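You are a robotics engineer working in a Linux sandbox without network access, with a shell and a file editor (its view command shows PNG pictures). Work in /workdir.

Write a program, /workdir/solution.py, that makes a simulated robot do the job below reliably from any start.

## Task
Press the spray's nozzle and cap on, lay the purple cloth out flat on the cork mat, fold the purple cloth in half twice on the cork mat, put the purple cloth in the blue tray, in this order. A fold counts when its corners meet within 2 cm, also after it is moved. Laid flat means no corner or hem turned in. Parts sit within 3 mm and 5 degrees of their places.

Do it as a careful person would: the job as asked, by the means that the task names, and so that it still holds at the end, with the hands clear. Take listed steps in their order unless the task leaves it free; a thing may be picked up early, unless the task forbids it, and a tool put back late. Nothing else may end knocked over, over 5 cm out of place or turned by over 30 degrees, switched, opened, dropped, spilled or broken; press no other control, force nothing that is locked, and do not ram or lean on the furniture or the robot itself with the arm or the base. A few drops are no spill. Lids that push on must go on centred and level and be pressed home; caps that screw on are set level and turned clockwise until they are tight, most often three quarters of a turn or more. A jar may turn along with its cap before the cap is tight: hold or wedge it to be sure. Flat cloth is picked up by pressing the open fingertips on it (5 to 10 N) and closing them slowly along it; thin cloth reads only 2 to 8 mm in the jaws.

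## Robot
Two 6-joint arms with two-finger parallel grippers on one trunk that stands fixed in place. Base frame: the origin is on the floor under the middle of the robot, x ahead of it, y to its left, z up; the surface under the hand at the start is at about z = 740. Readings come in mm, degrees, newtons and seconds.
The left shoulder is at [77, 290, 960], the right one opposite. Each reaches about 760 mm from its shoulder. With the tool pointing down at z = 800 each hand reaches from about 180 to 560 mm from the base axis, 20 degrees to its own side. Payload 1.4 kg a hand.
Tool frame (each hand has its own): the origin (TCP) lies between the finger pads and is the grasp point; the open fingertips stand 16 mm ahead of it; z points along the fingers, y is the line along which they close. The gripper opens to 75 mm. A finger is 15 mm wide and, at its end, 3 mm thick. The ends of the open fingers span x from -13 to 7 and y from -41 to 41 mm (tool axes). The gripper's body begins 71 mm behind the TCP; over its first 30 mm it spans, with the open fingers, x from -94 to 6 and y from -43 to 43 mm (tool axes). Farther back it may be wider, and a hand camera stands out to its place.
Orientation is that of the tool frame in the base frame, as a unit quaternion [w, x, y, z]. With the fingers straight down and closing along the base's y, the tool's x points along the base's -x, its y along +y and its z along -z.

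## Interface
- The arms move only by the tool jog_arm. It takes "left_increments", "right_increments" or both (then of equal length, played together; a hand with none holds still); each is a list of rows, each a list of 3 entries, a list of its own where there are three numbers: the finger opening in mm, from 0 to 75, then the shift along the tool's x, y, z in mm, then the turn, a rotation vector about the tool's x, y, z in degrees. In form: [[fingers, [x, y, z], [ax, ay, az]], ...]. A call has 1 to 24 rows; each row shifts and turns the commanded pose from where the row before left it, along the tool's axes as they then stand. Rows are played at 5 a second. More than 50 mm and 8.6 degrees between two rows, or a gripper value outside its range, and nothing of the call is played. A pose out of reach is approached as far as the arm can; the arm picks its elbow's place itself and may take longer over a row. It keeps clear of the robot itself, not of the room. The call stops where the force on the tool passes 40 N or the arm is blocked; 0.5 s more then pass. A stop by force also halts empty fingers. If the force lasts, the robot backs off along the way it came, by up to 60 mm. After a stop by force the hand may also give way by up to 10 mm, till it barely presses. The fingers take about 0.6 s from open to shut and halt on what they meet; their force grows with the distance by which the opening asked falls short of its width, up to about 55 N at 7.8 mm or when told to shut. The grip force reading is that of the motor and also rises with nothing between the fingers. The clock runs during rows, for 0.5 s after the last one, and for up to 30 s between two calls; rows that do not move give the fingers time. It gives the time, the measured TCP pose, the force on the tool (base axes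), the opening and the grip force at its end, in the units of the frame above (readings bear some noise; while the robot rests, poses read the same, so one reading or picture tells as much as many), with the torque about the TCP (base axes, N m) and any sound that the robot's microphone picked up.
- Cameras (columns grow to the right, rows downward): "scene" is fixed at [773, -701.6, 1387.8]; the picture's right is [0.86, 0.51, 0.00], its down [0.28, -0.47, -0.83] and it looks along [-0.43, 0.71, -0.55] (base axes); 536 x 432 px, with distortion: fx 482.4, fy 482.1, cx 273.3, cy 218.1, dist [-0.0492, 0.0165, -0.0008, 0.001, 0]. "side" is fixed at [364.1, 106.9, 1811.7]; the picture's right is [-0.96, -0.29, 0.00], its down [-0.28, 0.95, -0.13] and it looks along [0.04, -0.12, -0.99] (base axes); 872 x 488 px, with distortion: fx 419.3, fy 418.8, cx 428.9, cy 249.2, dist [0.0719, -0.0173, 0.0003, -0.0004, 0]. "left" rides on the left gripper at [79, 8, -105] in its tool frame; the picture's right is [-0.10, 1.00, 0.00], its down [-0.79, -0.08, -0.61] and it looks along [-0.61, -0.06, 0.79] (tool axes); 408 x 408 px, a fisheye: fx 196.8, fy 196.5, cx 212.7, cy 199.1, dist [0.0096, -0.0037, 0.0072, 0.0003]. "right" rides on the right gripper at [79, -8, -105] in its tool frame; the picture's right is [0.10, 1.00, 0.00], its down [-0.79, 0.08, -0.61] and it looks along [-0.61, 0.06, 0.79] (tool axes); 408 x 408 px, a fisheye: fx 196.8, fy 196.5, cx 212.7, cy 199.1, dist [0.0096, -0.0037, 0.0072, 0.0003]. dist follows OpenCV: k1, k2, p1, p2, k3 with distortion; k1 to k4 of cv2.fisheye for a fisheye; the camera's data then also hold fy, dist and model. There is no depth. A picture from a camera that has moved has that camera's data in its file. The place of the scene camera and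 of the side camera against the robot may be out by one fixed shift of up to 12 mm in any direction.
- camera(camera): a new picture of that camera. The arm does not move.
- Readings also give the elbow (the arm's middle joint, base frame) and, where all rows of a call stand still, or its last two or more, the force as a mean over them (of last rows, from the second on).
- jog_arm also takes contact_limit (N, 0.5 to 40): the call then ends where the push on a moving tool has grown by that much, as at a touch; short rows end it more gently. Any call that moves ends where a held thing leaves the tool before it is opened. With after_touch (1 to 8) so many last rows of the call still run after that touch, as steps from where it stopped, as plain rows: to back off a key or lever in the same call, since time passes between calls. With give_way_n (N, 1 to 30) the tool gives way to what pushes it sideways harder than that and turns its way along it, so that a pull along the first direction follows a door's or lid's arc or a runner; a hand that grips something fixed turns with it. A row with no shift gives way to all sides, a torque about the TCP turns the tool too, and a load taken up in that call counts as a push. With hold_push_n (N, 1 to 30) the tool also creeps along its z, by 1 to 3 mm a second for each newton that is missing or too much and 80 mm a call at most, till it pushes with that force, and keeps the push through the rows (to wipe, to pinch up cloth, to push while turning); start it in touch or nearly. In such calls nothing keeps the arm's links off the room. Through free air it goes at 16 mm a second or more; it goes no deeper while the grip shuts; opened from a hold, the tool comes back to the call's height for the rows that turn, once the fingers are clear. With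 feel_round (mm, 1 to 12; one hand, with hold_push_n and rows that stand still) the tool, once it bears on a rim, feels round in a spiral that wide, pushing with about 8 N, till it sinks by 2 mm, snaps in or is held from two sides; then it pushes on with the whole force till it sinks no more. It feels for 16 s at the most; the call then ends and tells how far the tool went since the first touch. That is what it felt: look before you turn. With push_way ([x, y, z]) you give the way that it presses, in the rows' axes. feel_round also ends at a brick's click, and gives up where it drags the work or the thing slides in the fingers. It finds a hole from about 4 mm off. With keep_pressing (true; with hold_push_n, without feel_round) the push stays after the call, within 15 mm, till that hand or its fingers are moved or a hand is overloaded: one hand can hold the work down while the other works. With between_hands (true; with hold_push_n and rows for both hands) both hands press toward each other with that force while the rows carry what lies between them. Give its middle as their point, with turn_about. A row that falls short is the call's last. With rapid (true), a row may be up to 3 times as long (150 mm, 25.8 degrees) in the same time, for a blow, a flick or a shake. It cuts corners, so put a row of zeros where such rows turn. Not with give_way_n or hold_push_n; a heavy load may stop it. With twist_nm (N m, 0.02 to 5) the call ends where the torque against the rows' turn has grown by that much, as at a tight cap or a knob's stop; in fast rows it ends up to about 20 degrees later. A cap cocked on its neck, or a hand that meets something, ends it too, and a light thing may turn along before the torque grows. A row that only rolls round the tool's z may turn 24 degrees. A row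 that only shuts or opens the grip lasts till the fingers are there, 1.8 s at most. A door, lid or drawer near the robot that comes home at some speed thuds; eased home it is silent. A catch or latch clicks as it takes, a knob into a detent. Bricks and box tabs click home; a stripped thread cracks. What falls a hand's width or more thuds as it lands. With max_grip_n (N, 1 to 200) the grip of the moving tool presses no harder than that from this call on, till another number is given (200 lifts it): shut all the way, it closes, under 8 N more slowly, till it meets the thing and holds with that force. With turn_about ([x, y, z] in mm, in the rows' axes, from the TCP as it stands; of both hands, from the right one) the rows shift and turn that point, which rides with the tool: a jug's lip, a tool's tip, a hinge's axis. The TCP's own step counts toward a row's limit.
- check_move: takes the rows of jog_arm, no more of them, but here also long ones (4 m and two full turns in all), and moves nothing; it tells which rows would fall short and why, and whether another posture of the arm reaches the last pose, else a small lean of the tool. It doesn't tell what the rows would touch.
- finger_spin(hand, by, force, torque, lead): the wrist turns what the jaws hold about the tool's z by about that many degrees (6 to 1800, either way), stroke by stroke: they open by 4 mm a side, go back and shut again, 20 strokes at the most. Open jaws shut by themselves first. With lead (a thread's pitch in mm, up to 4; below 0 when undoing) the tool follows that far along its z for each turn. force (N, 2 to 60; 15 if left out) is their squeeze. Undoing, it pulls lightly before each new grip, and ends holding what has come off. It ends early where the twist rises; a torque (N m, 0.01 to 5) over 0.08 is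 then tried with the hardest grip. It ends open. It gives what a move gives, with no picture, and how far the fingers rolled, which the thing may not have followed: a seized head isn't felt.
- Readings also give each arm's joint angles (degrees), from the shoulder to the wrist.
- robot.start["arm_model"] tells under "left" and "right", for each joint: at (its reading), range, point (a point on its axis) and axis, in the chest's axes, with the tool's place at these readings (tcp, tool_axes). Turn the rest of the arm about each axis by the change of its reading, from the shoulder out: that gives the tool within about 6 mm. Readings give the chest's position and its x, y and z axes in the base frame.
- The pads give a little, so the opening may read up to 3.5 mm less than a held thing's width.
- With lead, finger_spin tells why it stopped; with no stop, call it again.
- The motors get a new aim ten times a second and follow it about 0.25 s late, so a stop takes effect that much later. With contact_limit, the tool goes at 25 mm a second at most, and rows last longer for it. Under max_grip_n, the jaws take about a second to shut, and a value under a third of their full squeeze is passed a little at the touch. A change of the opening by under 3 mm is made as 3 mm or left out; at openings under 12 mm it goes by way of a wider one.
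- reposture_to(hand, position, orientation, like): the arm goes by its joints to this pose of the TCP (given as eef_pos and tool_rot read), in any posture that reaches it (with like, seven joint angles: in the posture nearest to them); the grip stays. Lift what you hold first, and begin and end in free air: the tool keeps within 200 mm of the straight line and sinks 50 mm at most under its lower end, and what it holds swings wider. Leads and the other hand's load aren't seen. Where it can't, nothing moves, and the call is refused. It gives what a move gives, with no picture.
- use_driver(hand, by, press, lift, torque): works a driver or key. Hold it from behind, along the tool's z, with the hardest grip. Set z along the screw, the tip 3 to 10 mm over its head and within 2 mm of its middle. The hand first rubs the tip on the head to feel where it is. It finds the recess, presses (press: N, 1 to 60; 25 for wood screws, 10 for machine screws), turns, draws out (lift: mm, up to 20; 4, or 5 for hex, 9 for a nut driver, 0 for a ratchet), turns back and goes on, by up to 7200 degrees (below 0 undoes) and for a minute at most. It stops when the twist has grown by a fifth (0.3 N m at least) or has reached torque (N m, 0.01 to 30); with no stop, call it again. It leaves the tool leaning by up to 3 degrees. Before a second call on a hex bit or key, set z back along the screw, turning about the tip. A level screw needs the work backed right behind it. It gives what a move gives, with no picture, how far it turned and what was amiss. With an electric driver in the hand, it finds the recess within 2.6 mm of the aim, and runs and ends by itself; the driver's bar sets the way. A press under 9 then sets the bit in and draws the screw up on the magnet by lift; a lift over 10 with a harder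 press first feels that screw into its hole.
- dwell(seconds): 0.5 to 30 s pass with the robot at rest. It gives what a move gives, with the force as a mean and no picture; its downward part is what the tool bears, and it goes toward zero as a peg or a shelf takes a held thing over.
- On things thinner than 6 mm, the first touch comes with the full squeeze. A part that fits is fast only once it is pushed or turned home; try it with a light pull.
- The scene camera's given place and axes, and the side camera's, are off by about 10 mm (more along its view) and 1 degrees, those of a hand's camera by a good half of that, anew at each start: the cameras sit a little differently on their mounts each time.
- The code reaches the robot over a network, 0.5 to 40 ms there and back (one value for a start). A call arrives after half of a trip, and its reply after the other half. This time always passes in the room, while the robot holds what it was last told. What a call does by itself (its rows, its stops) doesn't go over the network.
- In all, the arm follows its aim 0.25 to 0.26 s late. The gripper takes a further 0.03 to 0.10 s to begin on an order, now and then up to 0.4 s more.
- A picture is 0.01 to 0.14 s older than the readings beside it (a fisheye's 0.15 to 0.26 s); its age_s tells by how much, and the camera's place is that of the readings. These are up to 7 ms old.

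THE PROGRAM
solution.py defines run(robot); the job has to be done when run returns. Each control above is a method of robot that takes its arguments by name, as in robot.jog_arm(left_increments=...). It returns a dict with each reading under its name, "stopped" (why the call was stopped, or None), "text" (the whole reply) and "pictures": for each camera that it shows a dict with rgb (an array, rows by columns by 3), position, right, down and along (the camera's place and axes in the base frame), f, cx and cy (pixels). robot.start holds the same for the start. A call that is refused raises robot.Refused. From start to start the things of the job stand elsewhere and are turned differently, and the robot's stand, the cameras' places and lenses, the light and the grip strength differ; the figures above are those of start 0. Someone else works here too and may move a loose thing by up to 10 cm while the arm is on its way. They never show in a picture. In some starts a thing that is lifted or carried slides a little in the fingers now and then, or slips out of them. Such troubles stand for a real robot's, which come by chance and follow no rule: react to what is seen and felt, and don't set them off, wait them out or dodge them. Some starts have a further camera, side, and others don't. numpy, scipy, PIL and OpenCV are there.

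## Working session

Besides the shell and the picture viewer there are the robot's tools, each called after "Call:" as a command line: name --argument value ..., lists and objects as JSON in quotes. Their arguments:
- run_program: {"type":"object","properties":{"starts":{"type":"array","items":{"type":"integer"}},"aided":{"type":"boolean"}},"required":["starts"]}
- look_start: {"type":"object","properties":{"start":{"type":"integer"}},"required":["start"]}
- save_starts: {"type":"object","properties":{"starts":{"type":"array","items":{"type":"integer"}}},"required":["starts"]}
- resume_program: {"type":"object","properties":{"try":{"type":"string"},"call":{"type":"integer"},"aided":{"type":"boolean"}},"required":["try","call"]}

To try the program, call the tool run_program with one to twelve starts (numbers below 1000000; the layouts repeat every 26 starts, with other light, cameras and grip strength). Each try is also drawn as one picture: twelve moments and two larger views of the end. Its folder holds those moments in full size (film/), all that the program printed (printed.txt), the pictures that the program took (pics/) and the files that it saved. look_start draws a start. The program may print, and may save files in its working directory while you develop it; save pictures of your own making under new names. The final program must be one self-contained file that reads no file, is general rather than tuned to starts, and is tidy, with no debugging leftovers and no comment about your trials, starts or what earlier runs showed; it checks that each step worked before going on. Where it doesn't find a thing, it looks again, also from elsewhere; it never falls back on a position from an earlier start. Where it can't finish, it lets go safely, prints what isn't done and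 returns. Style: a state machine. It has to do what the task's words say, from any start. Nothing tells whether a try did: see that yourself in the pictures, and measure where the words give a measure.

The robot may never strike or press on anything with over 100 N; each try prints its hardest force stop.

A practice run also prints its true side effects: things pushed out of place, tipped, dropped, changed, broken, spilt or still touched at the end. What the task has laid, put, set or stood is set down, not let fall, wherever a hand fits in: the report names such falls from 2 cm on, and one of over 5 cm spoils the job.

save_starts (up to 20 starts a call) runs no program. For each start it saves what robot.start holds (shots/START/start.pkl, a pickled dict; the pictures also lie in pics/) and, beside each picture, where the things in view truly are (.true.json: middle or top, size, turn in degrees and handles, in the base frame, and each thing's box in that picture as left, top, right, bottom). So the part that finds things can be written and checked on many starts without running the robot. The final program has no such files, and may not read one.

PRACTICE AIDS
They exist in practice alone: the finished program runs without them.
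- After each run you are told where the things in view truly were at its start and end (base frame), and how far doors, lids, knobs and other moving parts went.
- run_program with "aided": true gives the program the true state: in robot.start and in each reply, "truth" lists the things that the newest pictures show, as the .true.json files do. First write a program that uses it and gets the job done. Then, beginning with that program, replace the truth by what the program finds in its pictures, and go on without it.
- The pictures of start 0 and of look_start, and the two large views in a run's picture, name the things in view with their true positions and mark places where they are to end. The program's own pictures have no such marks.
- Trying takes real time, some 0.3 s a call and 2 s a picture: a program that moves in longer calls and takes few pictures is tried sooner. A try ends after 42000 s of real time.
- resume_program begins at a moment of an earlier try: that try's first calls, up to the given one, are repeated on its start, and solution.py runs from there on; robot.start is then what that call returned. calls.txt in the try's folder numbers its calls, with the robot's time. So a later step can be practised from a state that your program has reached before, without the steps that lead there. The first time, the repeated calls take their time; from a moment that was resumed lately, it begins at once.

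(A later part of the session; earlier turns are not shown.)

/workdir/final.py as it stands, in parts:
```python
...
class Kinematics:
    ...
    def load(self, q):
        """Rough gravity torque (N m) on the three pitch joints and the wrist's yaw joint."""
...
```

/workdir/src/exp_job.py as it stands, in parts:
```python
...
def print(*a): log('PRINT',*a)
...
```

```bash
cd /workdir && for s in 19 45 71 97 123 149 23 49 75 101 127 153; do d=runs/149_start$s; [ -d $d ] && { echo "== $s"; grep -E "push |MISALIGN|touched|pushed [-0-9]|RESULT|hangs" $d/dev.txt | cut -c1-140 | head -24; }; done
```

```text
== 19
[84]    push (-20, 38) 167.14
[94]    MISALIGN ahead -6.3 side 0.3 z 8.1 (-19, 36)
[106]    touched -9.7
[107]    pushed 0.0 1.33 -2.84 -6.84 False
[118]    MISALIGN ahead 6.5 side -0.6 z -16.0 (-19, 37)
[137]    touched -6.85
[153]    pushed 2.0 25.01 -19.99 -21.14 False
[157]    hangs
[167] RESULT nozzle [0.  0.  3.1] [0.49, 0.82, 0.73, 0.82]
[208] RESULT nozzle [0.  0.  0.4] [0.43, 0.77, 0.41, 0.82]
== 45
[83]    push (-19, 38) 166.83
[93]    MISALIGN ahead -5.9 side 0.5 z 5.8 (-20, 37)
[107]    touched -5.35
[122]    pushed 0.0 25.49 -21.03 -20.68 False
[130]    MISALIGN ahead -8.9 side -1.4 z 8.0 (-18, 33)
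[135]    touched -12.02
[135]    pushed 2.0 0.03 0.0 -6.32 False
[148]    MISALIGN ahead -8.0 side -0.2 z 6.9 (-19, 37)
[163]    touched -4.88
[178]    pushed 3.5 24.69 -20.23 -19.42 False
[186]    MISALIGN ahead -8.7 side -0.8 z 7.3 (-18, 33)
[190]    touched -11.99
[190]    pushed -1.8 0.31 0.0 -6.29 False
[205]    MISALIGN ahead -8.2 side -0.5 z 8.9 (-20, 38)
[221]    touched -11.53
[221]    pushed -3.5 0.34 0.0 -5.83 False
[234]    MISALIGN ahead -8.5 side -0.8 z 8.4 (-20, 38)
[247]    touched -6.28
[257]    pushed 1.0 19.39 -9.56 -10.14 False
[324]    push (-14, 37) 171.37
[334]    MISALIGN ahead -4.4 side -0.3 z 4.5 (-14, 37)
[348]    touched -4.39
[363]    pushed 0.0 26.88 -21.43 -20.11 False
[371]    MISALIGN ahead -6.0 side -0.1 z 5.9 (-13, 32)
== 71
[83]    push (0, 38) 165.55
[93]    MISALIGN ahead 1.1 side 0.7 z -1.2 (0, 36)
[99]    touched 2.08
[110]    pushed -0.0 17.34 -15.36 -7.58 False
[132]    push (-39, 38) 164.79
[141]    MISALIGN ahead -6.6 side -0.8 z 5.6 (-39, 37)
[160]    touched -11.74
[160]    pushed 0.0 1.25 0.0 -6.04 False
[173]    MISALIGN ahead -8.4 side -0.7 z 7.3 (-39, 37)
[187]    touched -12.58
[187]    pushed 2.0 1.32 0.0 -6.88 False
[201]    MISALIGN ahead -9.2 side -1.3 z 7.9 (-39, 37)
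[214]    touched -12.12
[214]    pushed 3.5 0.4 0.0 -6.42 False
[231]    MISALIGN ahead -9.7 side -1.1 z 8.2 (-39, 37)
[246]    touched -12.0
[246]    pushed -1.8 0.18 0.0 -6.3 False
[259]    MISALIGN ahead -9.0 side -1.1 z 8.3 (-39, 38)
[273]    touched -12.09
[273]    pushed -3.5 0.51 0.0 -6.39 False
[288]    MISALIGN ahead -9.7 side -1.2 z 7.9 (-39, 37)
[302]    touched -11.72
[302]    pushed 1.0 0.35 0.0 -6.02 False
== 97
[83]    push (-9, 38) 166.58
[93]    MISALIGN ahead -0.3 side 1.3 z 0.1 (-9, 37)
[100]    touched -1.71
[109]    pushed 0.0 16.86 -13.3 -9.31 True
[117] RESULT nozzle [ 0.  0. -2.] [0.82, 0.76, 0.95, 0.85]
[206]    push (-20, 38) 169.47
[216]    MISALIGN ahead 1.7 side 0.4 z -3.6 (-19, 37)
[227]    touched -7.03
[235]    pushed 0.0 5.7 -18.78 -1.81 False
[243]    MISALIGN ahead 0.1 side 1.0 z -3.0 (-19, 37)
[262]    touched -21.39
[271]    pushed 2.0 17.35 -11.0 -8.4 True
[279] RESULT cap [ 0.   0.  -0.8] [0.97, 0.79, 1.0, 0.87]
== 123
[108]    push (-20, 38) 167.86
[118]    MISALIGN ahead -1.0 side 0.6 z 0.1 (-19, 36)
[126]    touched 0.15
[135]    pushed 0.0 18.94 -11.18 -5.34 False
[143]    MISALIGN ahead -1.5 side 0.2 z 1.6 (-19, 37)
[155]    touched -1.61
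[164]    pushed 2.0 18.59 -14.21 -10.12 True
[172] RESULT nozzle [ 0.   0.  -1.2] [0.88, 0.81, 0.81, 0.87]
[262]    push (-9, 36) 171.16
[272]    MISALIGN ahead -1.4 side 0.5 z 0.3 (-9, 35)
[291]    touched -23.46
[296]    pushed 0.0 10.95 -7.55 -7.01 True
[304] RESULT cap [ 0.   0.  -1.1] [0.98, 0.79, 0.9, 0.87]
== 149
[84]    push (9, 38) 170.09
[94]    MISALIGN ahead -4.6 side 1.5 z 4.3 (9, 37)
[107]    touched -4.21
[122]    pushed 0.0 24.88 -20.69 -19.2 False
[130]    MISALIGN ahead -6.0 side 0.9 z 5.5 (9, 32)
[136]    touched -11.38
[136]    pushed 2.0 0.09 0.0 -5.68 False
[148]    MISALIGN ahead -5.6 side 0.6 z 5.7 (9, 37)
[161]    touched -3.29
[171]    pushed 3.5 20.21 -10.29 -7.88 False
[180]    MISALIGN ahead -5.8 side 1.1 z 5.2 (9, 37)
[195]    touched -4.11
[204]    pushed -1.8 20.17 -9.9 -8.3 False
[214]    MISALIGN ahead -6.3 side 0.5 z 6.3 (9, 37)
[227]    touched -5.0
[241]    pushed -3.5 25.09 -19.65 -18.94 False
[249]    MISALIGN ahead -6.9 side 1.2 z 6.9 (8, 33)
[260]    touched -11.48
[260]    pushed 1.0 1.64 0.0 -5.78 False
[318]    push (4, 38) 168.91
== 23
[86]    push (19, 38) -107.6
[96]    MISALIGN ahead 1.3 side -0.4 z -2.5 (19, 37)
[105]    touched 3.52
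[115]    pushed -0.0 18.52 -15.24 -6.02 True
[123] RESULT nozzle [0.  0.  1.1] [0.93, 0.88, 1.0, 0.46]
[212]    push (20, 38) -106.35
[222]    MISALIGN ahead 0.9 side -0.5 z -1.8 (19, 38)
[240]    touched -18.08
[249]    pushed 0.0 19.48 -12.74 -6.82 True
[257] RESULT cap [0. 0. 1.] [1.0, 0.83, 1.0, 0.46]
== 49
[112]    push (-15, 38) -108.22
[122]    MISALIGN ahead 2.0 side 0.1 z -1.9 (-15, 38)
[131]    touched 5.74
[146]    pushed -0.0 30.9 -21.13 -9.69 False
[154]    MISALIGN ahead 6.2 side -0.1 z -2.7 (-14, 33)
[163]    touched 0.28
[175]    pushed -2.0 36.65 -17.89 -11.9 False
[183]    MISALIGN ahead 5.2 side 1.0 z -1.0 (-13, 32)
[193]    touched -3.89
[203]    pushed -3.5 35.8 2.93 4.74 False
[211]    MISALIGN ahead -1.2 side 0.0 z -1.6 (-14, 36)
[216]    touched 6.03
[225]    pushed 1.8 20.74 -9.57 2.16 False
[233]    MISALIGN ahead 2.1 side 0.9 z -1.4 (-14, 36)
[240]    touched 4.0
[248]    pushed 3.5 17.19 -13.36 -3.66 True
[256] RESULT nozzle [0.  0.  0.8] [0.99, 0.88, 0.97, 0.49]
[345]    push (-14, 38) -114.58
[355]    MISALIGN ahead 4.4 side -0.4 z -4.0 (-14, 37)
[361]    touched 12.54
[386]    pushed -0.0 27.86 -53.32 -16.78 True
== 75
[86]    push (-14, 38) -106.4
[96]    MISALIGN ahead 2.7 side -0.1 z -1.8 (-14, 37)
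[105]    touched 3.52
[115]    pushed -0.0 19.94 -14.55 -5.33 True
[123] RESULT nozzle [0.  0.  0.5] [1.0, 0.9, 0.99, 0.48]
[211]    push (19, 38) -107.65
[221]    MISALIGN ahead 0.9 side -0.4 z -1.3 (19, 38)
[239]    touched -18.72
[246]    pushed 0.0 16.17 -9.54 -4.26 True
[254] RESULT cap [0.  0.  0.6] [1.0, 0.82, 1.0, 0.48]
== 101
[86]    push (-14, 38) -104.49
[96]    MISALIGN ahead 1.8 side 0.3 z -2.3 (-14, 38)
[104]    touched 6.7
[113]    pushed -0.0 19.6 -10.15 2.25 False
[124]    MISALIGN ahead 0.1 side 0.5 z -1.8 (-15, 37)
[130]    touched 5.69
[146]    pushed -2.0 25.05 -29.32 -17.93 True
[154] RESULT nozzle [0.  0.  0.9] [1.0, 0.81, 1.0, 0.46]
== 127
[86]    push (19, 38) -111.55
[96]    MISALIGN ahead 3.6 side 0.4 z -2.3 (19, 37)
[105]    touched 5.98
[120]    pushed -0.0 31.92 -21.78 -10.09 False
[128]    MISALIGN ahead 6.0 side -1.3 z -1.7 (18, 33)
[135]    touched 1.43
[149]    pushed -2.0 36.92 -19.57 -12.44 False
[168]    push (-60, 38) 33.46
[177]    MISALIGN ahead 19.7 side 5.8 z 35.5 (-59, 38)
[191]    touched -11.62
[191]    pushed 0.0 0.72 0.0 -5.92 False
[203]    MISALIGN ahead 16.7 side 6.6 z 35.2 (-59, 38)
[215]    touched -12.12
[215]    pushed 2.0 0.09 0.0 -6.42 False
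[226]    MISALIGN ahead 16.5 side 6.3 z 34.7 (-59, 38)
[238]    touched -12.02
[238]    pushed 3.5 0.53 0.0 -6.32 False
[251]    MISALIGN ahead 15.8 side 4.9 z 36.0 (-59, 38)
[261]    touched -11.91
[261]    pushed -1.8 0.1 0.0 -6.21 False
[275]    MISALIGN ahead 15.6 side 6.2 z 35.0 (-59, 38)
[286]    touched -11.51
[286]    pushed -3.5 0.75 0.0 -5.81 False
[298]    MISALIGN ahead 14.8 side 5.3 z 34.5 (-60, 38)
```

```bash
cd /workdir && grep -n "def misalign" -A14 src/dev.py; for s in 19 45 71 149 97 49; do d=runs/149_start$s; echo "== $s"; grep -E "push |MISALIGN|touched|slid|close bottle|closed|found" $d/dev.txt | cut -c1-200 | head -16; done; ls runs/149_start45/pics | head -60
```

```text
== 19
[54]     found [('bottle', [658.7, -306.1, 797.0], -100.0, 0), ('nozzle', [485.3, -341.2, 748.0], 77.0, 0), ('cap', [386.4, -328.1, 753.0], -159.0, 90)]
[83]    closed 12.6 0.72 [ 5.4 -0.  11.6]
[84]    push (-20, 38) 167.14
[88]       close bottle [ 673.2 -309.2  783.5] 0.57 True
[91]       close bottle [ 673.7 -310.5  783.5] 0.83 True
[94]       close bottle [ 660.6 -306.3  783.5] 0.8 True
[94]       slid [-0.  0. -0.] 0.8
[94]    MISALIGN ahead -6.3 side 0.3 z 8.1 (-19, 36)
[106]    touched -9.7
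[118]       slid [-0.  0. -0.] 0.79
[118]    MISALIGN ahead 6.5 side -0.6 z -16.0 (-19, 37)
[137]    touched -6.85
[170]       close bottle [ 666.3 -305.4  783.5] 0.77 True
[173]       close bottle [ 661.  -304.9  783.5] 0.82 True
[176]       close bottle [ 655.9 -304.9  783.5] 0.84 True
[223]     found [('bottle', [658.7, -306.1, 797.0], -100.0, 0), ('nozzle', [658.6, -310.1, 858.0], 45.0, 29), ('cap', [386.4, -328.1, 753.0], -159.0, 90)]
== 45
[54]     found [('bottle', [680.5, -322.1, 797.0], -100.0, 0), ('nozzle', [507.8, -360.6, 748.0], 77.0, 0), ('cap', [408.7, -349.5, 753.0], -159.0, 90)]
[82]    closed 12.6 0.65 [ 4.  -0.  11.7]
[83]    push (-19, 38) 166.83
[87]       close bottle [ 691.5 -322.8  783.5] 0.55 True
[90]       close bottle [ 688.2 -321.3  783.5] 0.8 True
[93]       close bottle [ 680.8 -320.6  783.5] 0.82 True
[93]       slid [0.1 0.  0.1] 0.76
[93]    MISALIGN ahead -5.9 side 0.5 z 5.8 (-20, 37)
[107]    touched -5.35
[130]       slid [-0.  0. -0.] 0.76
[130]    MISALIGN ahead -8.9 side -1.4 z 8.0 (-18, 33)
[135]    touched -12.02
[148]       slid [-0.1  0.  -0.1] 0.73
[148]    MISALIGN ahead -8.0 side -0.2 z 6.9 (-19, 37)
[163]    touched -4.88
[186]       slid [0.1 0.  0.1] 0.77
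== 71
[54]     found [('bottle', [676.4, -312.6, 797.0], -100.0, 0), ('nozzle', [503.5, -349.9, 748.0], 77.0, 0), ('cap', [404.5, -338.1, 753.0], -159.0, 90)]
[82]    closed 12.6 0.67 [ 4.  -0.  11.1]
[83]    push (0, 38) 165.55
[87]       close bottle [ 692.  -313.3  783.5] 0.81 True
[90]       close bottle [ 695.7 -312.2  783.5] 0.8 True
[93]       close bottle [ 686.7 -312.   783.5] 0.83 True
[93]       slid [-0. -0. -0.] 0.77
[93]    MISALIGN ahead 1.1 side 0.7 z -1.2 (0, 36)
[99]    touched 2.08
[132]     found [('bottle', [653.4, -312.6, 797.0], -100.0, 0), ('nozzle', [491.2, -208.9, 979.0], 32.0, 58), ('cap', [404.5, -338.1, 753.0], -159.0, 90)]
[132]    push (-39, 38) 164.79
[135]       close bottle [ 668.4 -315.1  783.5] 0.79 True
[138]       close bottle [ 664.5 -315.2  783.5] 0.81 True
[141]       close bottle [ 655.4 -313.2  783.5] 0.78 True
[141]       slid [-1.4 -0.  -1.8] 0.74
[141]    MISALIGN ahead -6.6 side -0.8 z 5.6 (-39, 37)
== 149
[54]     found [('bottle', [677.6, -321.0, 797.0], -100.0, 0), ('nozzle', [504.7, -358.3, 748.0], 77.0, 0), ('cap', [405.7, -346.5, 753.0], -159.0, 90)]
[83]    closed 12.9 0.66 [ 4.8  0.  11.8]
[84]    push (9, 38) 170.09
[88]       close bottle [ 693.5 -321.3  783.5] 0.78 True
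[91]       close bottle [ 685.7 -320.4  783.5] 0.78 True
[94]       close bottle [ 678.2 -321.5  783.5] 0.78 True
[94]       slid [-0.1  0.  -0.1] 0.74
[94]    MISALIGN ahead -4.6 side 1.5 z 4.3 (9, 37)
[107]    touched -4.21
[130]       slid [ 0.1 -0.   0.1] 0.74
[130]    MISALIGN ahead -6.0 side 0.9 z 5.5 (9, 32)
[136]    touched -11.38
[148]       slid [-0.1  0.  -0.1] 0.71
[148]    MISALIGN ahead -5.6 side 0.6 z 5.7 (9, 37)
[161]    touched -3.29
[180]       slid [-0.1  0.  -0.1] 0.72
== 97
[54]     found [('bottle', [669.0, -311.7, 797.0], -100.0, 0), ('nozzle', [495.9, -348.1, 748.0], 77.0, 0), ('cap', [396.9, -335.8, 753.0], -159.0, 90)]
[82]    closed 12.7 0.7 [ 3.9 -0.  12. ]
[83]    push (-9, 38) 166.58
[87]       close bottle [ 684.6 -314.4  783.5] 0.79 True
[90]       close bottle [ 685.9 -315.6  783.5] 0.84 True
[93]       close bottle [ 676.5 -314.1  783.5] 0.87 True
[93]       slid [0.1 0.  0.1] 0.77
[93]    MISALIGN ahead -0.3 side 1.3 z 0.1 (-9, 37)
[100]    touched -1.71
[127]     found [('bottle', [670.0, -311.7, 797.0], -100.0, 0), ('nozzle', [670.0, -311.7, 854.0], 57.0, 0), ('cap', [396.9, -335.8, 753.0], -159.0, 90)]
[158]    closed 25.2 0.96 [-4.6 -0.  10. ]
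[174]     found [('bottle', [670.0, -311.7, 797.0], -100.0, 0), ('nozzle', [670.0, -311.7, 854.0], 57.0, 0), ('cap', [342.4, -187.6, 761.0], 119.0, 0)]
[205]    closed 25.2 0.76 [ 6.8 -0.  13.6]
[206]    push (-20, 38) 169.47
[210]       close bottle [ 685.4 -314.4  783.5] 0.79 True
[213]       close bottle [ 688.4 -314.7  783.5] 0.84 True
== 49
[57]     found [('bottle', [659.1, -268.8, 797.0], -25.0, 0), ('nozzle', [425.1, -268.0, 748.0], 79.0, 0), ('cap', [369.3, -374.5, 753.0], -176.0, 90)]
[83]     found [('bottle', [659.1, -268.8, 797.0], -25.0, 0), ('nozzle', [421.7, -321.0, 748.0], 75.0, 0), ('cap', [369.3, -374.5, 753.0], -176.0, 90)]
[111]    closed 12.8 0.7 [ 3.6  0.  11.4]
[112]    push (-15, 38) -108.22
[116]       close bottle [ 659.2 -269.2  783.5] 0.57 True
[119]       close bottle [ 660.6 -269.5  783.5] 0.61 True
[122]       close bottle [ 659.2 -269.7  783.5] 0.58 True
[122]       slid [ 0.1 -0.   0.1] 0.81
[122]    MISALIGN ahead 2.0 side 0.1 z -1.9 (-15, 38)
[131]    touched 5.74
[154]       slid [-0.1 -0.  -0.2] 0.8
[154]    MISALIGN ahead 6.2 side -0.1 z -2.7 (-14, 33)
[163]    touched 0.28
[183]       slid [-0.1 -0.  -0.2] 0.83
[183]    MISALIGN ahead 5.2 side 1.0 z -1.0 (-13, 32)
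[193]    touched -3.89
000_left.json
000_left.png
000_right.json
000_right.png
000_scene.json
000_scene.png
000_side.json
000_side.png
001_scene.json
001_scene.png
002_side.json
002_side.png
006_left.json
006_left.png
010_left.json
010_left.png
013_left.json
013_left.png
017_left.json
017_left.png
020_left.json
020_left.png
024_left.json
024_left.png
029_right.json
029_right.png
032_right.json
032_right.png
036_right.json
036_right.png
040_right.json
040_right.png
044_right.json
044_right.png
047_right.json
047_right.png
051_right.json
051_right.png
053_scene.json
053_scene.png
056_right.json
056_right.png
060_right.json
060_right.png
063_right.json
063_right.png
067_right.json
067_right.png
070_right.json
070_right.png
074_right.json
074_right.png
077_right.json
077_right.png
081_right.json
081_right.png
092_right.json
092_right.png
096_right.json
096_right.png
```

```bash
cd /workdir && cat src/calib.py
```

```text
# ---------------------------------------------------------------- calibration on the cork mat

TABLE_Z, MAT_Z = 740.0, 743.0
MAT_HALF = vec(180.0, 190.0)
OPEN = 75.0
FINGER_TIP = vec(4.7, 1.7, 15.2)


def repainted(image):
    """Where a picture is so bright that cork shows yellow and the cloth on it pink or white, give them their colours back."""
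    red, green, blue = np.moveaxis(image, -1, 0)
    burnt, yellow = red > 248.0, np.clip((green - blue) / 80.0, 0.0, 1.0)
    if not blobs(burnt & (green > 215.0) & (yellow > 0.5), 1000):
        return image
    pink = ndimage.binary_opening(np.minimum(red, blue) - green > 8.0)
    tinted = blobs(ndimage.binary_closing(pink | ((red > green - 5.0) & (yellow > 0.4)), iterations=3), 0)[0].astype(np.uint8)
    mat = cv2.fillConvexPoly(tinted, cv2.convexHull(cv2.findNonZero(tinted)), 1)
    cloth = ndimage.binary_propagation(pink, mask=burnt & (yellow < 0.5) & (cv2.erode(mat, None) > 0))
    beside = np.where(ndimage.binary_dilation(cloth, iterations=2, mask=mat)[..., None], (190.0, 140.0, 255.0), 255.0)
    paint = beside + yellow[..., None] * (vec(220.0, 155.0, 90.0) - beside)
    return np.where(burnt[..., None], paint, image).astype(np.float32)


def balanced(rgb):
    """The picture as floats, scaled so that the grey bench and walls read about 1 in each colour."""
    image = repainted(cv2.GaussianBlur(rgb.astype(np.float32), (0, 0), 0.6))
    pixels = image[::3, ::3].reshape(-1, 3)
    top = pixels.max(1)
    grey = pixels[(pixels.min(1) > 0.72 * top) & (top > 0.45 * np.percentile(top, 97))]
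    return image / np.maximum(np.median(grey if len(grey) > 50 else pixels, axis=0), 1.0)


def blobs(mask, smallest):
    """The connected parts of a mask, largest first."""
    _, labels, stats, _ = cv2.connectedComponentsWithStats(mask.astype(np.uint8))
    order = 1 + np.argsort(-stats[1:, 4])
    return [labels == i for i in order if stats[i, 4] >= smallest]


def outline(mask, image, reach=4.0):
    """Points on a mask's border, their outward normals and the image's profile across it."""
    contours = cv2.findContours(mask.astype(np.uint8), cv2.RETR_EXTERNAL, cv2.CHAIN_APPROX_NONE)[0]
    points = np.vstack([c[:, 0] for c in contours])
    rows, columns = np.gradient(cv2.GaussianBlur(mask.astype(np.float32), (0, 0), 1.5))
    normals = -unit(np.stack([columns, rows], -1)[points[:, 1], points[:, 0]])
    grid = (points[:, None] + normals[:, None] * np.linspace(-reach, reach, 17)[:, None]).astype(np.float32)
    return points, normals, cv2.remap(image, grid[..., 0], grid[..., 1], cv2.INTER_LINEAR)


def crossing(profile, reach=4.0):
    """Where each profile passes from its inner to its outer level, in pixels from its middle."""
    inner, outer = profile[:, :2].mean(1, keepdims=True), profile[:, -2:].mean(1, keepdims=True)
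    share = np.clip((profile - outer) / (inner - outer + 1e-9), -0.2, 1.2)
    return (share[:, 1:] + share[:, :-1]).mean(1) * reach - reach


def mat_edges(view):
    """Pixels where cork meets the bare bench."""
    red, green, blue = np.moveaxis(view.image, -1, 0)
    total = red + green + blue + 0.2
    parts = blobs((red - blue > 0.15 * total) & (green - blue > 0.04 * total) & (red - green > 0.06 * total), 300)
    if not parts:
        return np.zeros((0, 2))
    points, normals, profile = outline(np.any(parts, axis=0), view.image)
    inner, outer = profile[:, :2].mean(1), profile[:, -2:].mean(1)
    bench = (outer[:, 2] > 1.6 * inner[:, 2]) & (outer[:, 1] > 1.05 * inner[:, 1]) & (outer.min(1) > 0.75 * outer.max(1))
    edges = points + normals * crossing(profile[..., 2])[:, None]
    return edges[bench][::2]


class Mat:
    """The cork mat. Its first estimate fixes the frame that both arms and all cameras are fitted to."""

    def __init__(self, centre, yaw):
        self.centre = at_height(centre, MAT_Z)
        self.axes = rot(2, yaw)

    @classmethod
    def find(cls, views):
        points = [view.on_plane(mat_edges(view), MAT_Z)[:, :2] for view in views]
        points = np.vstack(points)
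        points = points[(points[:, 0] > 100.0) & (norm(points) < 1200.0)]
        if len(points) < 100:
            return None
        middle = np.percentile(points, [3, 97], axis=0).mean(0)

        def misfit(x):
            return (np.abs((points - x[:2]) @ rot(2, x[2])[:2, :2]) - MAT_HALF).max(1)

        fits = [least_squares(misfit, [*middle, yaw], loss="cauchy", f_scale=15.0) for yaw in (-30.0, 0.0, 30.0)]
        best = min(fits, key=lambda fit: fit.cost)
        if np.median(np.abs(best.fun)) > 25.0:
            return None
        return cls(best.x[:2], (best.x[2] + 45.0) % 90.0 - 45.0)

    def local(self, points):
        return ((points - self.centre) @ self.axes)[..., :2]

    def ground(self, point):
        return MAT_Z if (np.abs(self.local(point)) < MAT_HALF).all() else TABLE_Z

    def near(self, point):
        """Whether a point lies on the part of the bench where the spray's parts can be."""
        return bool((np.abs(self.local(point) - [80.0, -150.0]) < [310.0, 350.0]).all())

    def edge_misfit(self, rays, origin, axes):
        """The angle by which each ray misses the mat's nearest edge."""
        origin, rays = (origin - self.centre) @ self.axes, rays @ axes.T @ self.axes
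        hits = (origin + rays * (-origin[2] / np.minimum(rays[:, 2:], -0.01)))[:, :2]
        across = (np.abs(hits) - MAT_HALF).argmax(1)
        side = np.sign(hits[np.arange(len(hits)), across])
        out = side * MAT_HALF[across] - origin[across]
        down = np.where(out * side < 0, TABLE_Z - MAT_Z, 0.0) - origin[2]
        miss = rays[np.arange(len(rays)), across] * down - rays[:, 2] * out
        return miss / np.hypot(out, down), np.abs(hits).min(1) < MAT_HALF[0] - 15.0

    def locate(self, view, spread):
        """Move a view to where the mat's edges say it is, within spread (degrees, mm) of its place.

        Returns the information matrix of the edges alone, or None if they don't fit."""
        rays = view.local_rays(mat_edges(view))
        if len(rays) < 40:
            return None
        prior = np.repeat(spread, 3)

        def misfit(x, rays):
            return self.edge_misfit(rays, view.origin + x[3:], from_rotvec(x[:3]) @ view.axes)[0] * view.focal[0]

        x = np.zeros(6)
        for scale in (8.0, 2.5, 0.8, 0.3):
            for _ in range(6):
                miss = misfit(x, rays)
                slope = np.column_stack([(misfit(x + d, rays) - miss) / 1e-3 for d in np.eye(6) * 1e-3])
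                straight = self.edge_misfit(rays, view.origin + x[3:], from_rotvec(x[:3]) @ view.axes)[1]
                weight = straight * (np.abs(slope).max(1) < 50.0) / (scale ** 2 + miss ** 2) / 4.0
                information = slope.T @ (slope * weight[:, None])
                x -= np.linalg.solve(information + np.diag(prior ** -2.0), slope.T @ (weight * miss) + x / prior ** 2)
        if np.mean(np.abs(misfit(x, rays)) < 0.8) < 0.6 or np.abs(x / prior).max() > 6.0:
            return None
        view.origin, view.axes = view.origin + x[3:], from_rotvec(x[:3]) @ view.axes
        return information


def finger_tips(view, expected):
    """Pixels of the two dark fingertips near where they are expected, or None."""
    found = []
    for u, v in np.round(expected).astype(int):
        patch = cv2.resize(view.image[v - 30:v + 40, u - 30:u + 30, 0], None, fx=4, fy=4, interpolation=cv2.INTER_CUBIC)
        parts = [part for part in blobs(patch < 0.7 * np.median(patch[:40]), 2000) if part[-1].any()]
        if not parts or parts[0][:12].any():
            return None
        top = parts[0].any(1).argmax()
        middle = int(np.flatnonzero(parts[0][top]).mean())
        if not 30 < middle < 210 or top > 230:
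            return None
        window = patch[top - 12:top + 24, middle - 24:middle + 24]
        behind = window[:4]
        if behind.min() < 0.8 * behind.max():
            return None
        dark = window < (behind.mean() + np.percentile(window[16:], 10)) / 2
        first = dark.any(1).argmax()
        column = np.nonzero(dark[first:first + 6])[1].mean()
        found.append([u - 30 + (middle - 24 + column + 0.5) / 4 - 0.5, v - 30 + (top - 12 + first) / 4 - 0.5])
    return np.array(found)


class TrueArm:
    """Maps joint readings to the hand's true pose, fitted to what the hand's camera sees.

    Unknowns: joint zeros, give under load, the base's turn and place, the camera's turn and place."""

    USUAL = vec(0, 0, 0, 0, 0, 0, .04, .05, .5, .7, 0, -.7, 0, 0, 0, 0, 0, 0, 0, 0, 0, 0)
    SPREAD = vec(2, 1.5, 1.5, 3, 2, 3, .04, .06, .3, .4, .7, .7, 3, 20, 20, 8, .5, .5, .5, 6, 6, 7)
    PLAY = np.repeat([0.15, 0.8], 3)

    def __init__(self, kinematics, mount):
        self.kin, self.mount = kinematics, mount
        self.x = self.USUAL.copy()
        self.poses, self.tips = [], []

    def _give(self, q, x):
        return x[..., :6] + np.pad(x[..., 6:10] * self.kin.load(q), [(0, 0)] * (q.ndim - 1) + [(1, 1)])

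    def tool(self, q, x=None):
        x = self.x if x is None else x
        point, axes = self.kin.forward(q + self._give(q, x))
        turn = from_rotvec(x[10:13])
        return (point - self.kin.base) @ turn.T + self.kin.base + x[13:16], turn @ axes

    def joints(self, point, axes):
        """The readings at which the tool truly has this pose."""
        turn = from_rotvec(self.x[10:13])
        true = self.kin.inverse((point - self.kin.base - self.x[13:16]) @ turn + self.kin.base, turn.T @ axes)
        return true - self._give(true - self.x[:6], self.x)

    def camera_mount(self, x=None):
        x = self.x if x is None else x
        return self.mount[0] + x[19:22], from_rotvec(x[16:19]) @ self.mount[1]

    def camera(self, q, x=None):
        point, axes = self.tool(q, x)
        origin, turn = self.camera_mount(x)
        return point + axes @ origin, axes @ turn

    def tip_points(self, width, x=None):
        """The fingertips in the camera's axes."""
        origin, turn = self.camera_mount(x)
        tips = FINGER_TIP * [[1, -1, 1], [1, 1, 1]] + np.multiply.outer(width, [[0, -0.5, 0], [0, 0.5, 0]])
        return (tips - origin) @ turn

    def learn(self, view, q, width, mat):
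        """Refit the model with what a view of the hand's camera shows."""
        view.origin, view.axes = self.camera(q)
        tips = finger_tips(view, view.pixels(self.tip_points(width))) if width > OPEN - 0.5 else None
        if tips is not None:
            self.tips.append(view.local_rays(tips))
        information = mat.locate(view, (3.0, 15.0) if len(self.poses) < 6 else (0.6, 3.0))
        if information is not None:
            blurred = np.linalg.inv(np.linalg.inv(information + 1e-6 * np.eye(6)) + np.diag(self.PLAY ** 2))
            self.poses.append((q, view.origin, view.axes, np.linalg.cholesky(blurred).T))
            self.fit()

    def fit(self):
        q, origins, axes, weights = (np.array(column) for column in zip(*self.poses))

        def misfit(scaled):
            x = self.USUAL + scaled * self.SPREAD
            origin, turn = self.camera(q, x)
            error = np.hstack([to_rotvec(turn @ axes.transpose(0, 2, 1)), origin - origins])
            parts = [apply(weights, error).ravel(), scaled]
            if self.tips:
                parts.append((unit(self.tip_points(OPEN, x)) - np.median(self.tips, axis=0)).ravel() / 0.001)
            return np.concatenate(parts)

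        start = (self.x - self.USUAL) / self.SPREAD
        self.x = self.USUAL + least_squares(misfit, start, loss="soft_l1", f_scale=2.0, max_nfev=8).x * self.SPREAD
```

```bash
cd /workdir && grep -n "def misalign" -A16 src/exp*.py | head -40; sed -n '/push (/,/hangs/p' runs/149_start19/dev.txt | cut -c1-220 | head -70
```

```text
src/exp_job.py:5:def misalign(arm,held,bottle):
src/exp_job.py-6-    if MATTRUE[0] is None: return
src/exp_job.py-7-    believed=arm.point+arm.axes@held.centre-bottle.centre; true=tw(held.name)-tw('bottle')+UP*13.5
src/exp_job.py-8-    e=true-believed; a=unit(np.cross(arm.axes[:,1],UP))
src/exp_job.py-9-    log('   MISALIGN ahead',round(e@a,1),'side',round(e@arm.axes[:,1],1),'z',round(e[2],1),yt(arm.axes))
src/exp_job.py-10-def print(*a): log('PRINT',*a)
src/exp_job.py-11-def experiment(w,rig,extra):
src/exp_job.py-12-    G=globals(); wall0=__import__('time').monotonic()
src/exp_job.py-13-    if rig is None: job=Job(w); w.rig=job.rig; name='calibrate'
src/exp_job.py-14-    else: job,name=extra
src/exp_job.py-15-    name=(rig and G.get('FORCE')) or name
src/exp_job.py-16-    state=getattr(job,name); next_variant()
src/exp_job.py-17-    if rig is not None and getattr(job,'bottle',None) is None and not job.loose: job.bottle=Bottle(tw('bottle')-UP*13.5)
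src/exp_job.py-18-    if not hasattr(job.rig,'tray'): job.rig.tray=None
src/exp_job.py-19-    if rig is not None: job.recheck=job.look_at_cloth if job.rig.tray else job.locate_tray
src/exp_job.py-20-    for a in job.rig.arms: a.__dict__.setdefault('empty',SHUT)
src/exp_job.py-21-    if G.get('SHUTS') and rig is None:
[84]    push (-20, 38) 167.14
[88]       close bottle [ 673.2 -309.2  783.5] 0.57 True
[91]       close bottle [ 673.7 -310.5  783.5] 0.83 True
[94]       close bottle [ 660.6 -306.3  783.5] 0.8 True
[94]       slid [-0.  0. -0.] 0.8
[94]    MISALIGN ahead -6.3 side 0.3 z 8.1 (-19, 36)
[95]       sink 0.0 [ 5.  -2.1 11.7] [ 3.2  0.4 -0.1] False
[96]       sink 0.0 [ 2.3 -1.1  9.7] [ 3.1 -0.   0.2] False
[97]       sink 0.0 [ 1.  -0.2  7.3] [ 3.3  0.3 -0.3] False
[98]       sink 0.0 [-0.1 -0.1  6.3] [ 3.5 -0.2 -0. ] False
[99]       sink 0.0 [-0.4 -0.5  4.8] [3.3 0.2 0.2] False
[100]       sink 0.0 [-0.4 -0.8  3.4] [ 3.1 -0.2  0.4] False
[101]       sink 0.0 [ 2.5 -0.1  5.3] [ 0.7 -0.1 -0.1] False
[102]       sink 0.0 [0.6 0.1 2.1] [2.7 0.1 1.8] False
[103]       sink 0.0 [ 0.4 -0.3  1.6] [2.3 0.1 2.4] False
[104]       sink 0.0 [ 0.5 -0.6  1.5] [2.2 0.3 2.7] False
[105]       sink 3.4 [2.  0.  3.1] [2.  0.3 3.3] False
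[106]       sink 4.6 [1.2 0.4 2. ] [1.6 0.5 4.5] False
[106]    touched -9.7
[107]       sink 0.0 [-1.2 -0.5 -0.8] [-2.3 -0.2  1.3] False
[107]    pushed 0.0 1.33 -2.84 -6.84 False
[107]     pushed [('nozzle', [656.7, -306.1, 860.0], 46.0, 1), ('bottle', [656.7, -306.1, 797.0], -100.0, 0)]
[113]       sink 0.0 [-1.7  0.4  3.6] [ 3.6  0.  -1.1] False
[114]       sink 0.0 [-2.7  0.2  1.6] [ 2.9 -0.  -0.6] False
[115]       sink 0.0 [-1.1  0.3  3.3] [-1.3  0.1 -1.8] False
[116]       sink 0.0 [-3.2 -0.7 -0. ] [ 0.4  0.2 -1.2] False
[118]       slid [-0.  0. -0.] 0.79
[118]    MISALIGN ahead 6.5 side -0.6 z -16.0 (-19, 37)
[119]       sink 0.0 [-2.9  2.3 29.8] [-3.1  0.3 -1.4] False
[120]       sink 0.0 [-2.3  0.3 27.8] [-0.6  0.3 -0.8] False
[121]       sink 0.0 [-0.3  0.  29.2] [-2.7  0.  -0.2] False
[122]       sink 0.0 [-0.8 -0.7 26.8] [-0.3  0.3  0.5] False
[123]       sink 0.0 [ 0.1 -0.1 26.2] [-0.4  0.2  0.5] False
[124]       sink 0.0 [-0.5  0.  22.1] [1.  0.3 0.4] False
[125]       sink 0.0 [-0.2 -0.4 21.8] [-0.3  0.1  0.1] False
[126]       sink 0.0 [ 0.2 -0.1 20.9] [0.1 0.1 0.7] False
[127]       sink 0.0 [-0.2  0.1 17.1] [0.7 0.3 0.6] False
[128]       sink 0.0 [ 0.4 -0.2 16.6] [ 0.  -0.1  0.6] False
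[129]       sink 0.0 [ 0.   0.2 14.1] [1.  0.3 0.7] False
[130]       sink 0.0 [-0.8 -0.6  9.9] [1.4 0.1 0.1] False
[131]       sink 0.0 [-0.4 -0.   9.4] [1.  0.5 0.5] False
[132]       sink 0.0 [0.  0.  8.3] [1.  0.2 0.6] False
[133]       sink 0.0 [-0.8  0.4  5.2] [1.2 0.4 0.3] False
[134]       sink 0.0 [-0.1  0.4  4.3] [0.8 0.2 0.2] False
[135]       sink 0.0 [-0.6 -0.3  1.9] [ 0.7 -0.   0.6] False
[136]       sink 0.0 [-0.1 -0.1  1.3] [ 0.3 -0.   0.5] False
[137]       sink 4.6 [ 6.  -0.7  4.8] [ 1.2 -0.1  3.9] False
[137]    touched -6.85
[138]       sink 5.7 [ 4.  -0.   4.7] [0.1 0.1 4.9] False
[139]       sink 5.4 [0.4 0.7 3.6] [1.  0.2 4.7] False
[140]       sink 8.2 [0.7 0.5 4.3] [1.8 0.1 7.4] False
[141]       sink 5.2 [-2.2 -0.1  2.2] [-1.5  0.1  4.4] False
[142]       sink 7.4 [1.4 0.1 2.5] [-1.3 -0.2  6.7] False
[143]       sink 13.8 [ 3.3 -0.4  5.1] [ 0.3  0.3 13. ] False
[144]       sink 14.2 [ 1.9 -0.2  4.8] [ 0.5  0.1 13.4] False
[145]       sink 14.4 [ 1.  -0.3  4.1] [ 0.7  0.5 13.7] False
[146]       sink 13.3 [ 0.8 -0.4  2.9] [-0.5  0.1 12.6] False
[147]       sink 16.3 [1.5 0.4 3.7] [-0.5  0.2 15.5] False
[148]       sink 20.1 [ 1.5 -0.3  3.7] [ 0.1  0.4 19.4] False
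[149]       sink 21.4 [ 3.3 -1.3  3. ] [-2.5  0.4 20.6] False
[150]       sink 23.8 [ 3.2 -0.4  3. ] [-1.1  0.3 23. ] False
[151]       sink 25.2 [ 3.1 -1.3  2.8] [-0.9  0.1 24.4] False
[152]       sink 25.3 [2.6 0.5 0.5] [-0.8  0.3 24.5] False
[153]       sink 25.8 [ 1.9 -0.2 -1.5] [ 0.6  0.5 25. ] False
[153]    pushed 2.0 25.01 -19.99 -21.14 False
[153]     pushed [('nozzle', [661.6, -308.2, 861.0], 46.0, 0), ('bottle', [658.7, -306.1, 797.0], -100.0, 0)]
[157]    hangs
```

View /workdir/runs/149_start45/pics/096_right.png

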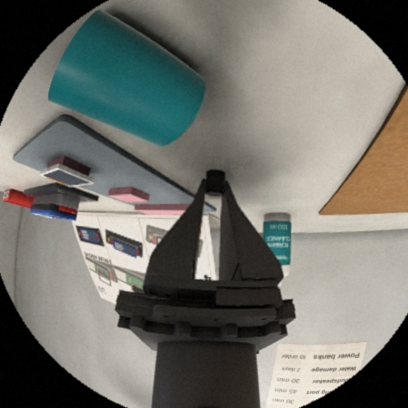

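```bash
cd /workdir && python3 - <<'E'
import json,glob,numpy as np
from PIL import Image
for s in (45,49):
    fs=sorted(glob.glob(f'runs/149_start{s}/pics/*_right.json'))
    sel=[]
    for f in fs:
        d=json.load(open(f))
        p=np.array(d['position'])
        if p[0]>500 and len(sel)<4: sel.append(f); print(f,p,np.round(d['along'],3),d.get('age_s'))
    ims=[Image.open(f.replace('.json','.png')) for f in sel]
    W=Image.new('RGB',(408*4,408))
    for i,im in enumerate(ims): W.paste(im,(408*i,0))
    W.save(f'view/far{s}.png')
a=Image.open('view/far45.png');b=Image.open('view/far49.png')
W=Image.new('RGB',(408*4,816));W.paste(a,(0,0));W.paste(b,(0,408));W.save('view/far.png')
E
sed -n 98,125p runs/149_start45/calls.txt | cut -c1-260
```

```text
runs/149_start45/pics/102_right.json [ 547.2 -281.9  996.6] [ 0.942 -0.298 -0.155] 0.227
runs/149_start45/pics/105_right.json [ 554.9 -280.8  959.4] [ 0.94  -0.294 -0.172] 0.217
runs/149_start45/pics/108_right.json [ 553.8 -280.9  931.4] [ 0.943 -0.293 -0.159] 0.203
runs/149_start45/pics/147_right.json [ 544.7 -279.8  915.3] [ 0.938 -0.291 -0.19 ] 0.225
runs/149_start49/pics/136_right.json [ 525.9 -245.9  994. ] [ 0.954 -0.165 -0.252] 0.202
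runs/149_start49/pics/139_right.json [ 521.9 -244.9  949.3] [ 0.946 -0.167 -0.28 ] 0.176
runs/149_start49/pics/142_right.json [ 526.7 -243.9  925.8] [ 0.95  -0.171 -0.263] 0.194
runs/149_start49/pics/174_right.json [ 522.2 -244.5  910.5] [ 0.935 -0.173 -0.309] 0.205
98 109.3 s jog_arm
99 110.4 s jog_arm
100 111.5 s jog_arm
101 112.7 s jog_arm
102 113.8 s jog_arm
103 114.9 s jog_arm
104 116.1 s jog_arm
105 117.2 s jog_arm
106 118.3 s jog_arm
107 119.4 s jog_arm
108 120.6 s jog_arm
109 121.7 s jog_arm
110 122.8 s jog_arm
111 123.9 s jog_arm
112 125.1 s jog_arm
113 126.2 s jog_arm
114 127.3 s jog_arm
115 128.4 s jog_arm
116 129.6 s jog_arm
117 130.7 s jog_arm
118 131.8 s jog_arm
119 133.0 s jog_arm
120 134.1 s jog_arm
121 135.2 s jog_arm
122 136.5 s jog_arm
123 137.5 s jog_arm
124 138.6 s jog_arm
125 139.5 s jog_arm
```

View /workdir/view/far.png

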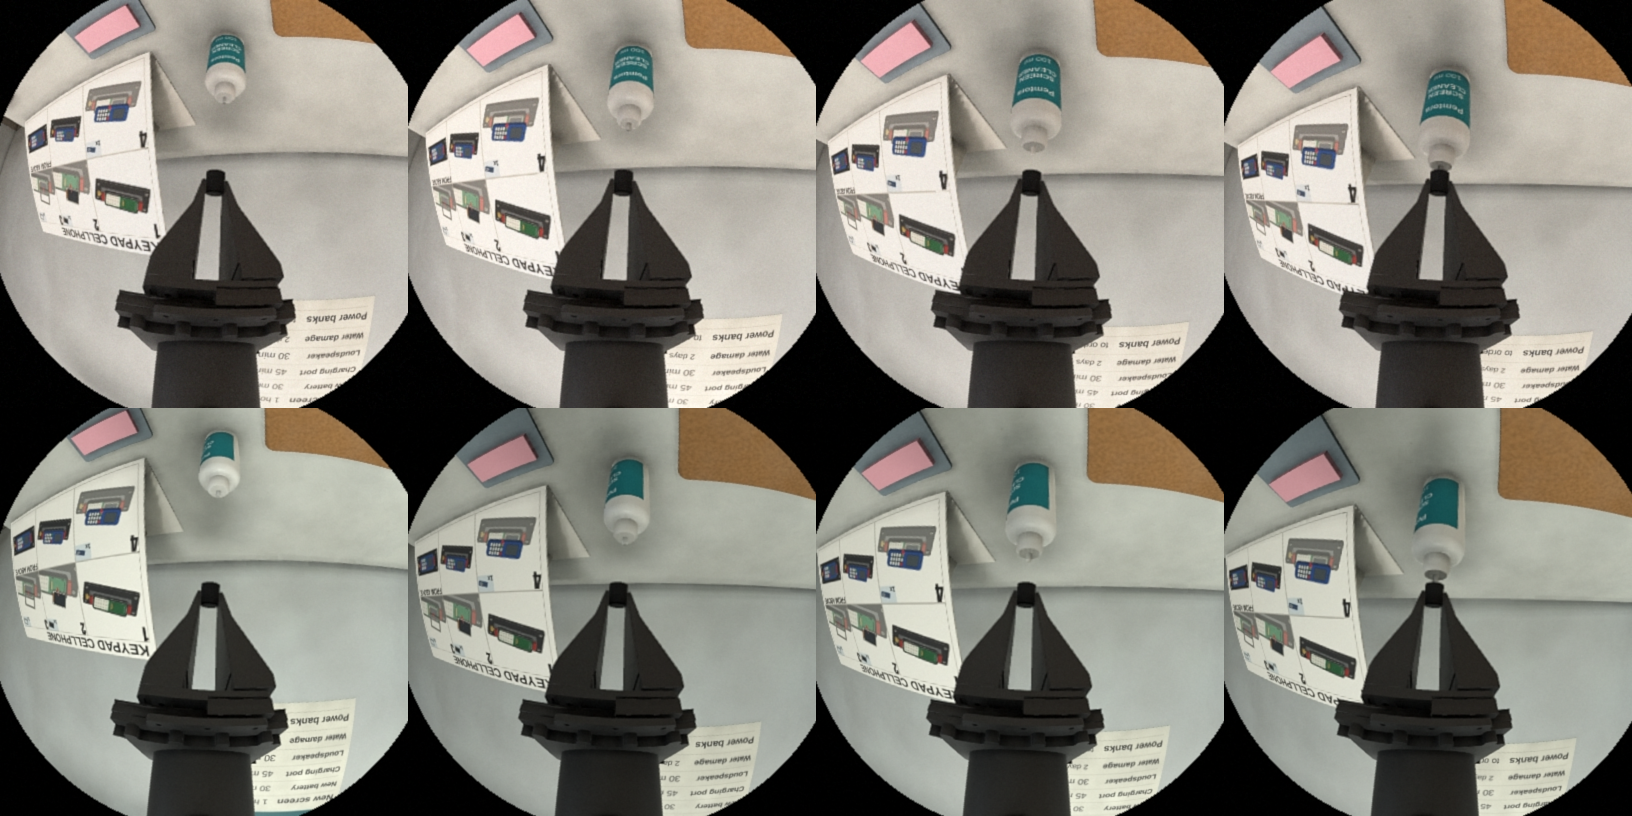

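```bash
cd /workdir && cat tools/py; cat src/view.py | head -50; cat src/kin.py | sed -n 60,147p; ls shots | head -30 | tr '\n' ' '; ls runs/149_start45 | head -20; cat runs/149_start45/pics/108_right.json
```

```text
#!/bin/bash
cd /workdir; PYTHONPATH=/workdir/tools:$PYTHONPATH python3 "$@"

# ---------------------------------------------------------------- cameras

class View:
    """One picture with its lens and its place in the base frame."""

    def __init__(self, picture):
        self.image = balanced(np.asarray(picture["rgb"]))
        self.origin = np.array(picture["position"], float)
        axes = np.column_stack([picture["right"], picture["down"], picture["along"]])
        self.axes = Rotation.from_matrix(axes).as_matrix()
        self.focal = vec(picture["f"], picture.get("fy", picture["f"]))
        self.centre = vec(picture["cx"], picture["cy"])
        self.dist = np.array(picture.get("dist", np.zeros(5)), float)
        self.fisheye = picture.get("model") == "fisheye"

    def pixels(self, local):
        """Pixels of points given in the camera's own axes."""
        x, y, z = np.moveaxis(np.asarray(local, float), -1, 0)
        k = self.dist
        if self.fisheye:
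            r = np.maximum(np.hypot(x, y), 1e-9)
            t = np.minimum(np.arctan2(r, z), 1.6)
            s = t * (1 + t * t * (k[0] + t * t * (k[1] + t * t * (k[2] + t * t * k[3])))) / r
            u, v = x * s, y * s
        else:
            z = np.maximum(z, 1e-3)
            x, y = np.clip(x / z, -1.8, 1.8), np.clip(y / z, -1.8, 1.8)
            r2 = np.minimum(x * x + y * y, 2.0)
            s = 1 + r2 * (k[0] + r2 * (k[1] + r2 * k[4]))
            u = x * s + 2 * k[2] * x * y + k[3] * (r2 + 2 * x * x)
            v = y * s + k[2] * (r2 + 2 * y * y) + 2 * k[3] * x * y
        return np.stack([u, v], -1) * self.focal + self.centre

    def local_rays(self, pixels):
        """Unit directions of pixels in the camera's own axes."""
        uv = (np.asarray(pixels, float) - self.centre) / self.focal
        k = self.dist
        if self.fisheye:
            r = np.maximum(np.linalg.norm(uv, axis=-1, keepdims=True), 1e-9)
            t = r
            for _ in range(8):
                t = r / (1 + t * t * (k[0] + t * t * (k[1] + t * t * (k[2] + t * t * k[3]))))
            return np.concatenate([uv / r * np.sin(t), np.cos(t)], -1)
        xy, one = uv, np.ones_like(uv[..., :1])
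        for _ in range(8):
            xy = xy + uv - (self.pixels(np.concatenate([xy, one], -1)) - self.centre) / self.focal
        rays = np.concatenate([xy, one], -1)
        return rays / np.linalg.norm(rays, axis=-1, keepdims=True)

def apply(matrix, v):
    return (matrix @ np.asarray(v, float)[..., None])[..., 0]


def heading(v):
    return np.degrees(np.arctan2(v[..., 1], v[..., 0]))


def along(degrees):
    angle = np.radians(degrees)
    return np.stack([np.cos(angle), np.sin(angle), np.zeros_like(angle)], -1)


def at_height(point, z):
    return vec(point[0], point[1], z)


def tool_axes(yaw, tilt, lean=0.0):
    """The tool pointing down, tilted forward toward the heading yaw; the jaws close across it."""
    return rot(2, yaw) @ rot(0, lean) @ rot(1, -np.asarray(tilt, float)) @ TOOL_DOWN


class Kinematics:
    """Closed-form model of one arm; joints are yaw, shoulder, elbow, wrist pitch, yaw, roll."""

    SHOULDER_OUT, UPPER, FORE, FORE_UP, WRIST = 20.0, 264.0, 245.0, 60.0, 74.0
    TCP = vec(44.0, 0.0, 166.3)

    def __init__(self, model, chest):
        self.base = vec(model["point"][0][0], model["point"][0][1], chest[2])
        self.sign = -np.sign(model["axis"][0][2])
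        self.limits = np.delete(np.array(model["range"], float), 2, axis=0)

    def chain(self, q):
        """Shoulder, elbow, two wrist points, TCP and the tool's axes."""
        q = np.moveaxis(q, -1, 0)
        turn = rot(2, -self.sign * q[0])
        shoulder = self.base + turn[..., 0] * self.SHOULDER_OUT
        elbow = shoulder + (turn @ rot(1, q[1]))[..., 2] * self.UPPER
        wrist = elbow + turn @ rot(1, q[1] + q[2] - 90.0) @ vec(self.FORE, 0.0, self.FORE_UP)
        frame = turn @ rot(1, q[1] + q[2] + q[3] - 180.0)
        hand = wrist - frame[..., 2] * self.WRIST
        axes = frame @ rot(0, self.sign * (q[4] - 90.0)) @ rot(2, self.sign * q[5]) @ TOOL_DOWN
        return shoulder, elbow, wrist, hand, hand + axes @ self.TCP, axes

    def forward(self, q):
        return self.chain(q)[4:]

    def inverse(self, point, axes):
        """Joint angles for poses; where the arm is too short, it is left nearly straight."""
        hand = point - axes @ self.TCP - self.base
        yaw = heading(hand)
        local = rot(2, -yaw) @ axes @ TOOL_DOWN
        side = -np.degrees(np.arcsin(np.clip(local[..., 1, 2], -1.0, 1.0)))
        pitch = np.arctan2(local[..., 0, 2], local[..., 2, 2])
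        roll = np.degrees(np.arctan2(local[..., 1, 0], local[..., 1, 1]))
        r = norm(hand[..., :2]) - self.SHOULDER_OUT + self.WRIST * np.sin(pitch)
        z = hand[..., 2] + self.WRIST * np.cos(pitch)
        fore = np.hypot(self.FORE, self.FORE_UP)
        bend = np.arccos(np.clip((r * r + z * z - self.UPPER ** 2 - fore ** 2) / (2 * self.UPPER * fore), -1, 0.9925))
        shoulder = np.degrees(np.arctan2(r, z) - np.arctan2(fore * np.sin(bend), self.UPPER + fore * np.cos(bend)))
        elbow = np.degrees(bend + np.arctan2(self.FORE_UP, self.FORE))
        return np.stack([-self.sign * yaw, shoulder, elbow, wrap(np.degrees(pitch) + 180.0 - shoulder - elbow),
                         90.0 + self.sign * side, self.sign * roll], -1)

    def margin(self, q):
        """Degrees left to the nearest joint limit or to a straight elbow."""
        ends = np.minimum(q - self.limits[:, 0], self.limits[:, 1] - q).min(-1)
        return np.minimum(ends, (q[..., 2] - 26.0) / 2.0)

    def deflection(self, q, softness, force=UP):
        """The tool's shift and turn under a force on its fingertips."""
        points, axes = self.forward(np.vstack([q, q + 0.01 * np.eye(6)]))
        twists = np.hstack([points[1:] - points[0], to_rotvec(axes[1:] @ axes[0].T)]) / 0.01
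        tips = (points + 14.0 * axes[:, :, 2]) @ force
        return (softness * np.degrees(tips[1:] - tips[0]) / 10.0) @ twists

    def load(self, q):
        """Rough gravity torque (N m) on the three pitch joints and the wrist's yaw joint."""
        shoulder, elbow, wrist, hand, _, axes = self.chain(q)
        masses = [(1.4, (shoulder + elbow) / 2), (1.0, (elbow + wrist) / 2), (0.8, (wrist + hand) / 2),
                  (0.7, hand + axes[..., 2] * 60.0)]
        out = along(-self.sign * q[..., 0])
        across = np.cross(out, UP) * self.sign
        levers = [(shoulder, out), (elbow, out), (wrist, out), (hand, across)]
        return np.stack([sum(m * ((p - pivot) * way).sum(-1) for m, p in masses[i:]) * 0.0098
                         for i, (pivot, way) in enumerate(levers)], -1)

0 1 10 1000 1001 1002 1003 1004 1005 1006 1007 1008 1009 1010 1011 1012 1013 1014 1015 1016 1017 1018 1019 1020 1021 1022 1023 1024 1025 1026 calls.pkl
calls.txt
dev.txt
film
film.png
pics
printed.txt
shots.pkl
solution.py
{"position": [553.8, -280.9, 931.4], "right": [0.2943, 0.9555, -0.0177], "down": [0.157, -0.03, 0.9871], "along": [0.9427, -0.2933, -0.1589], "f": 196.8, "cx": 212.7, "cy": 199.1, "fy": 196.5, "dist": [0.0096, -0.0037, 0.0072, 0.0003], "model": "fisheye", "age_s": 0.203}
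```

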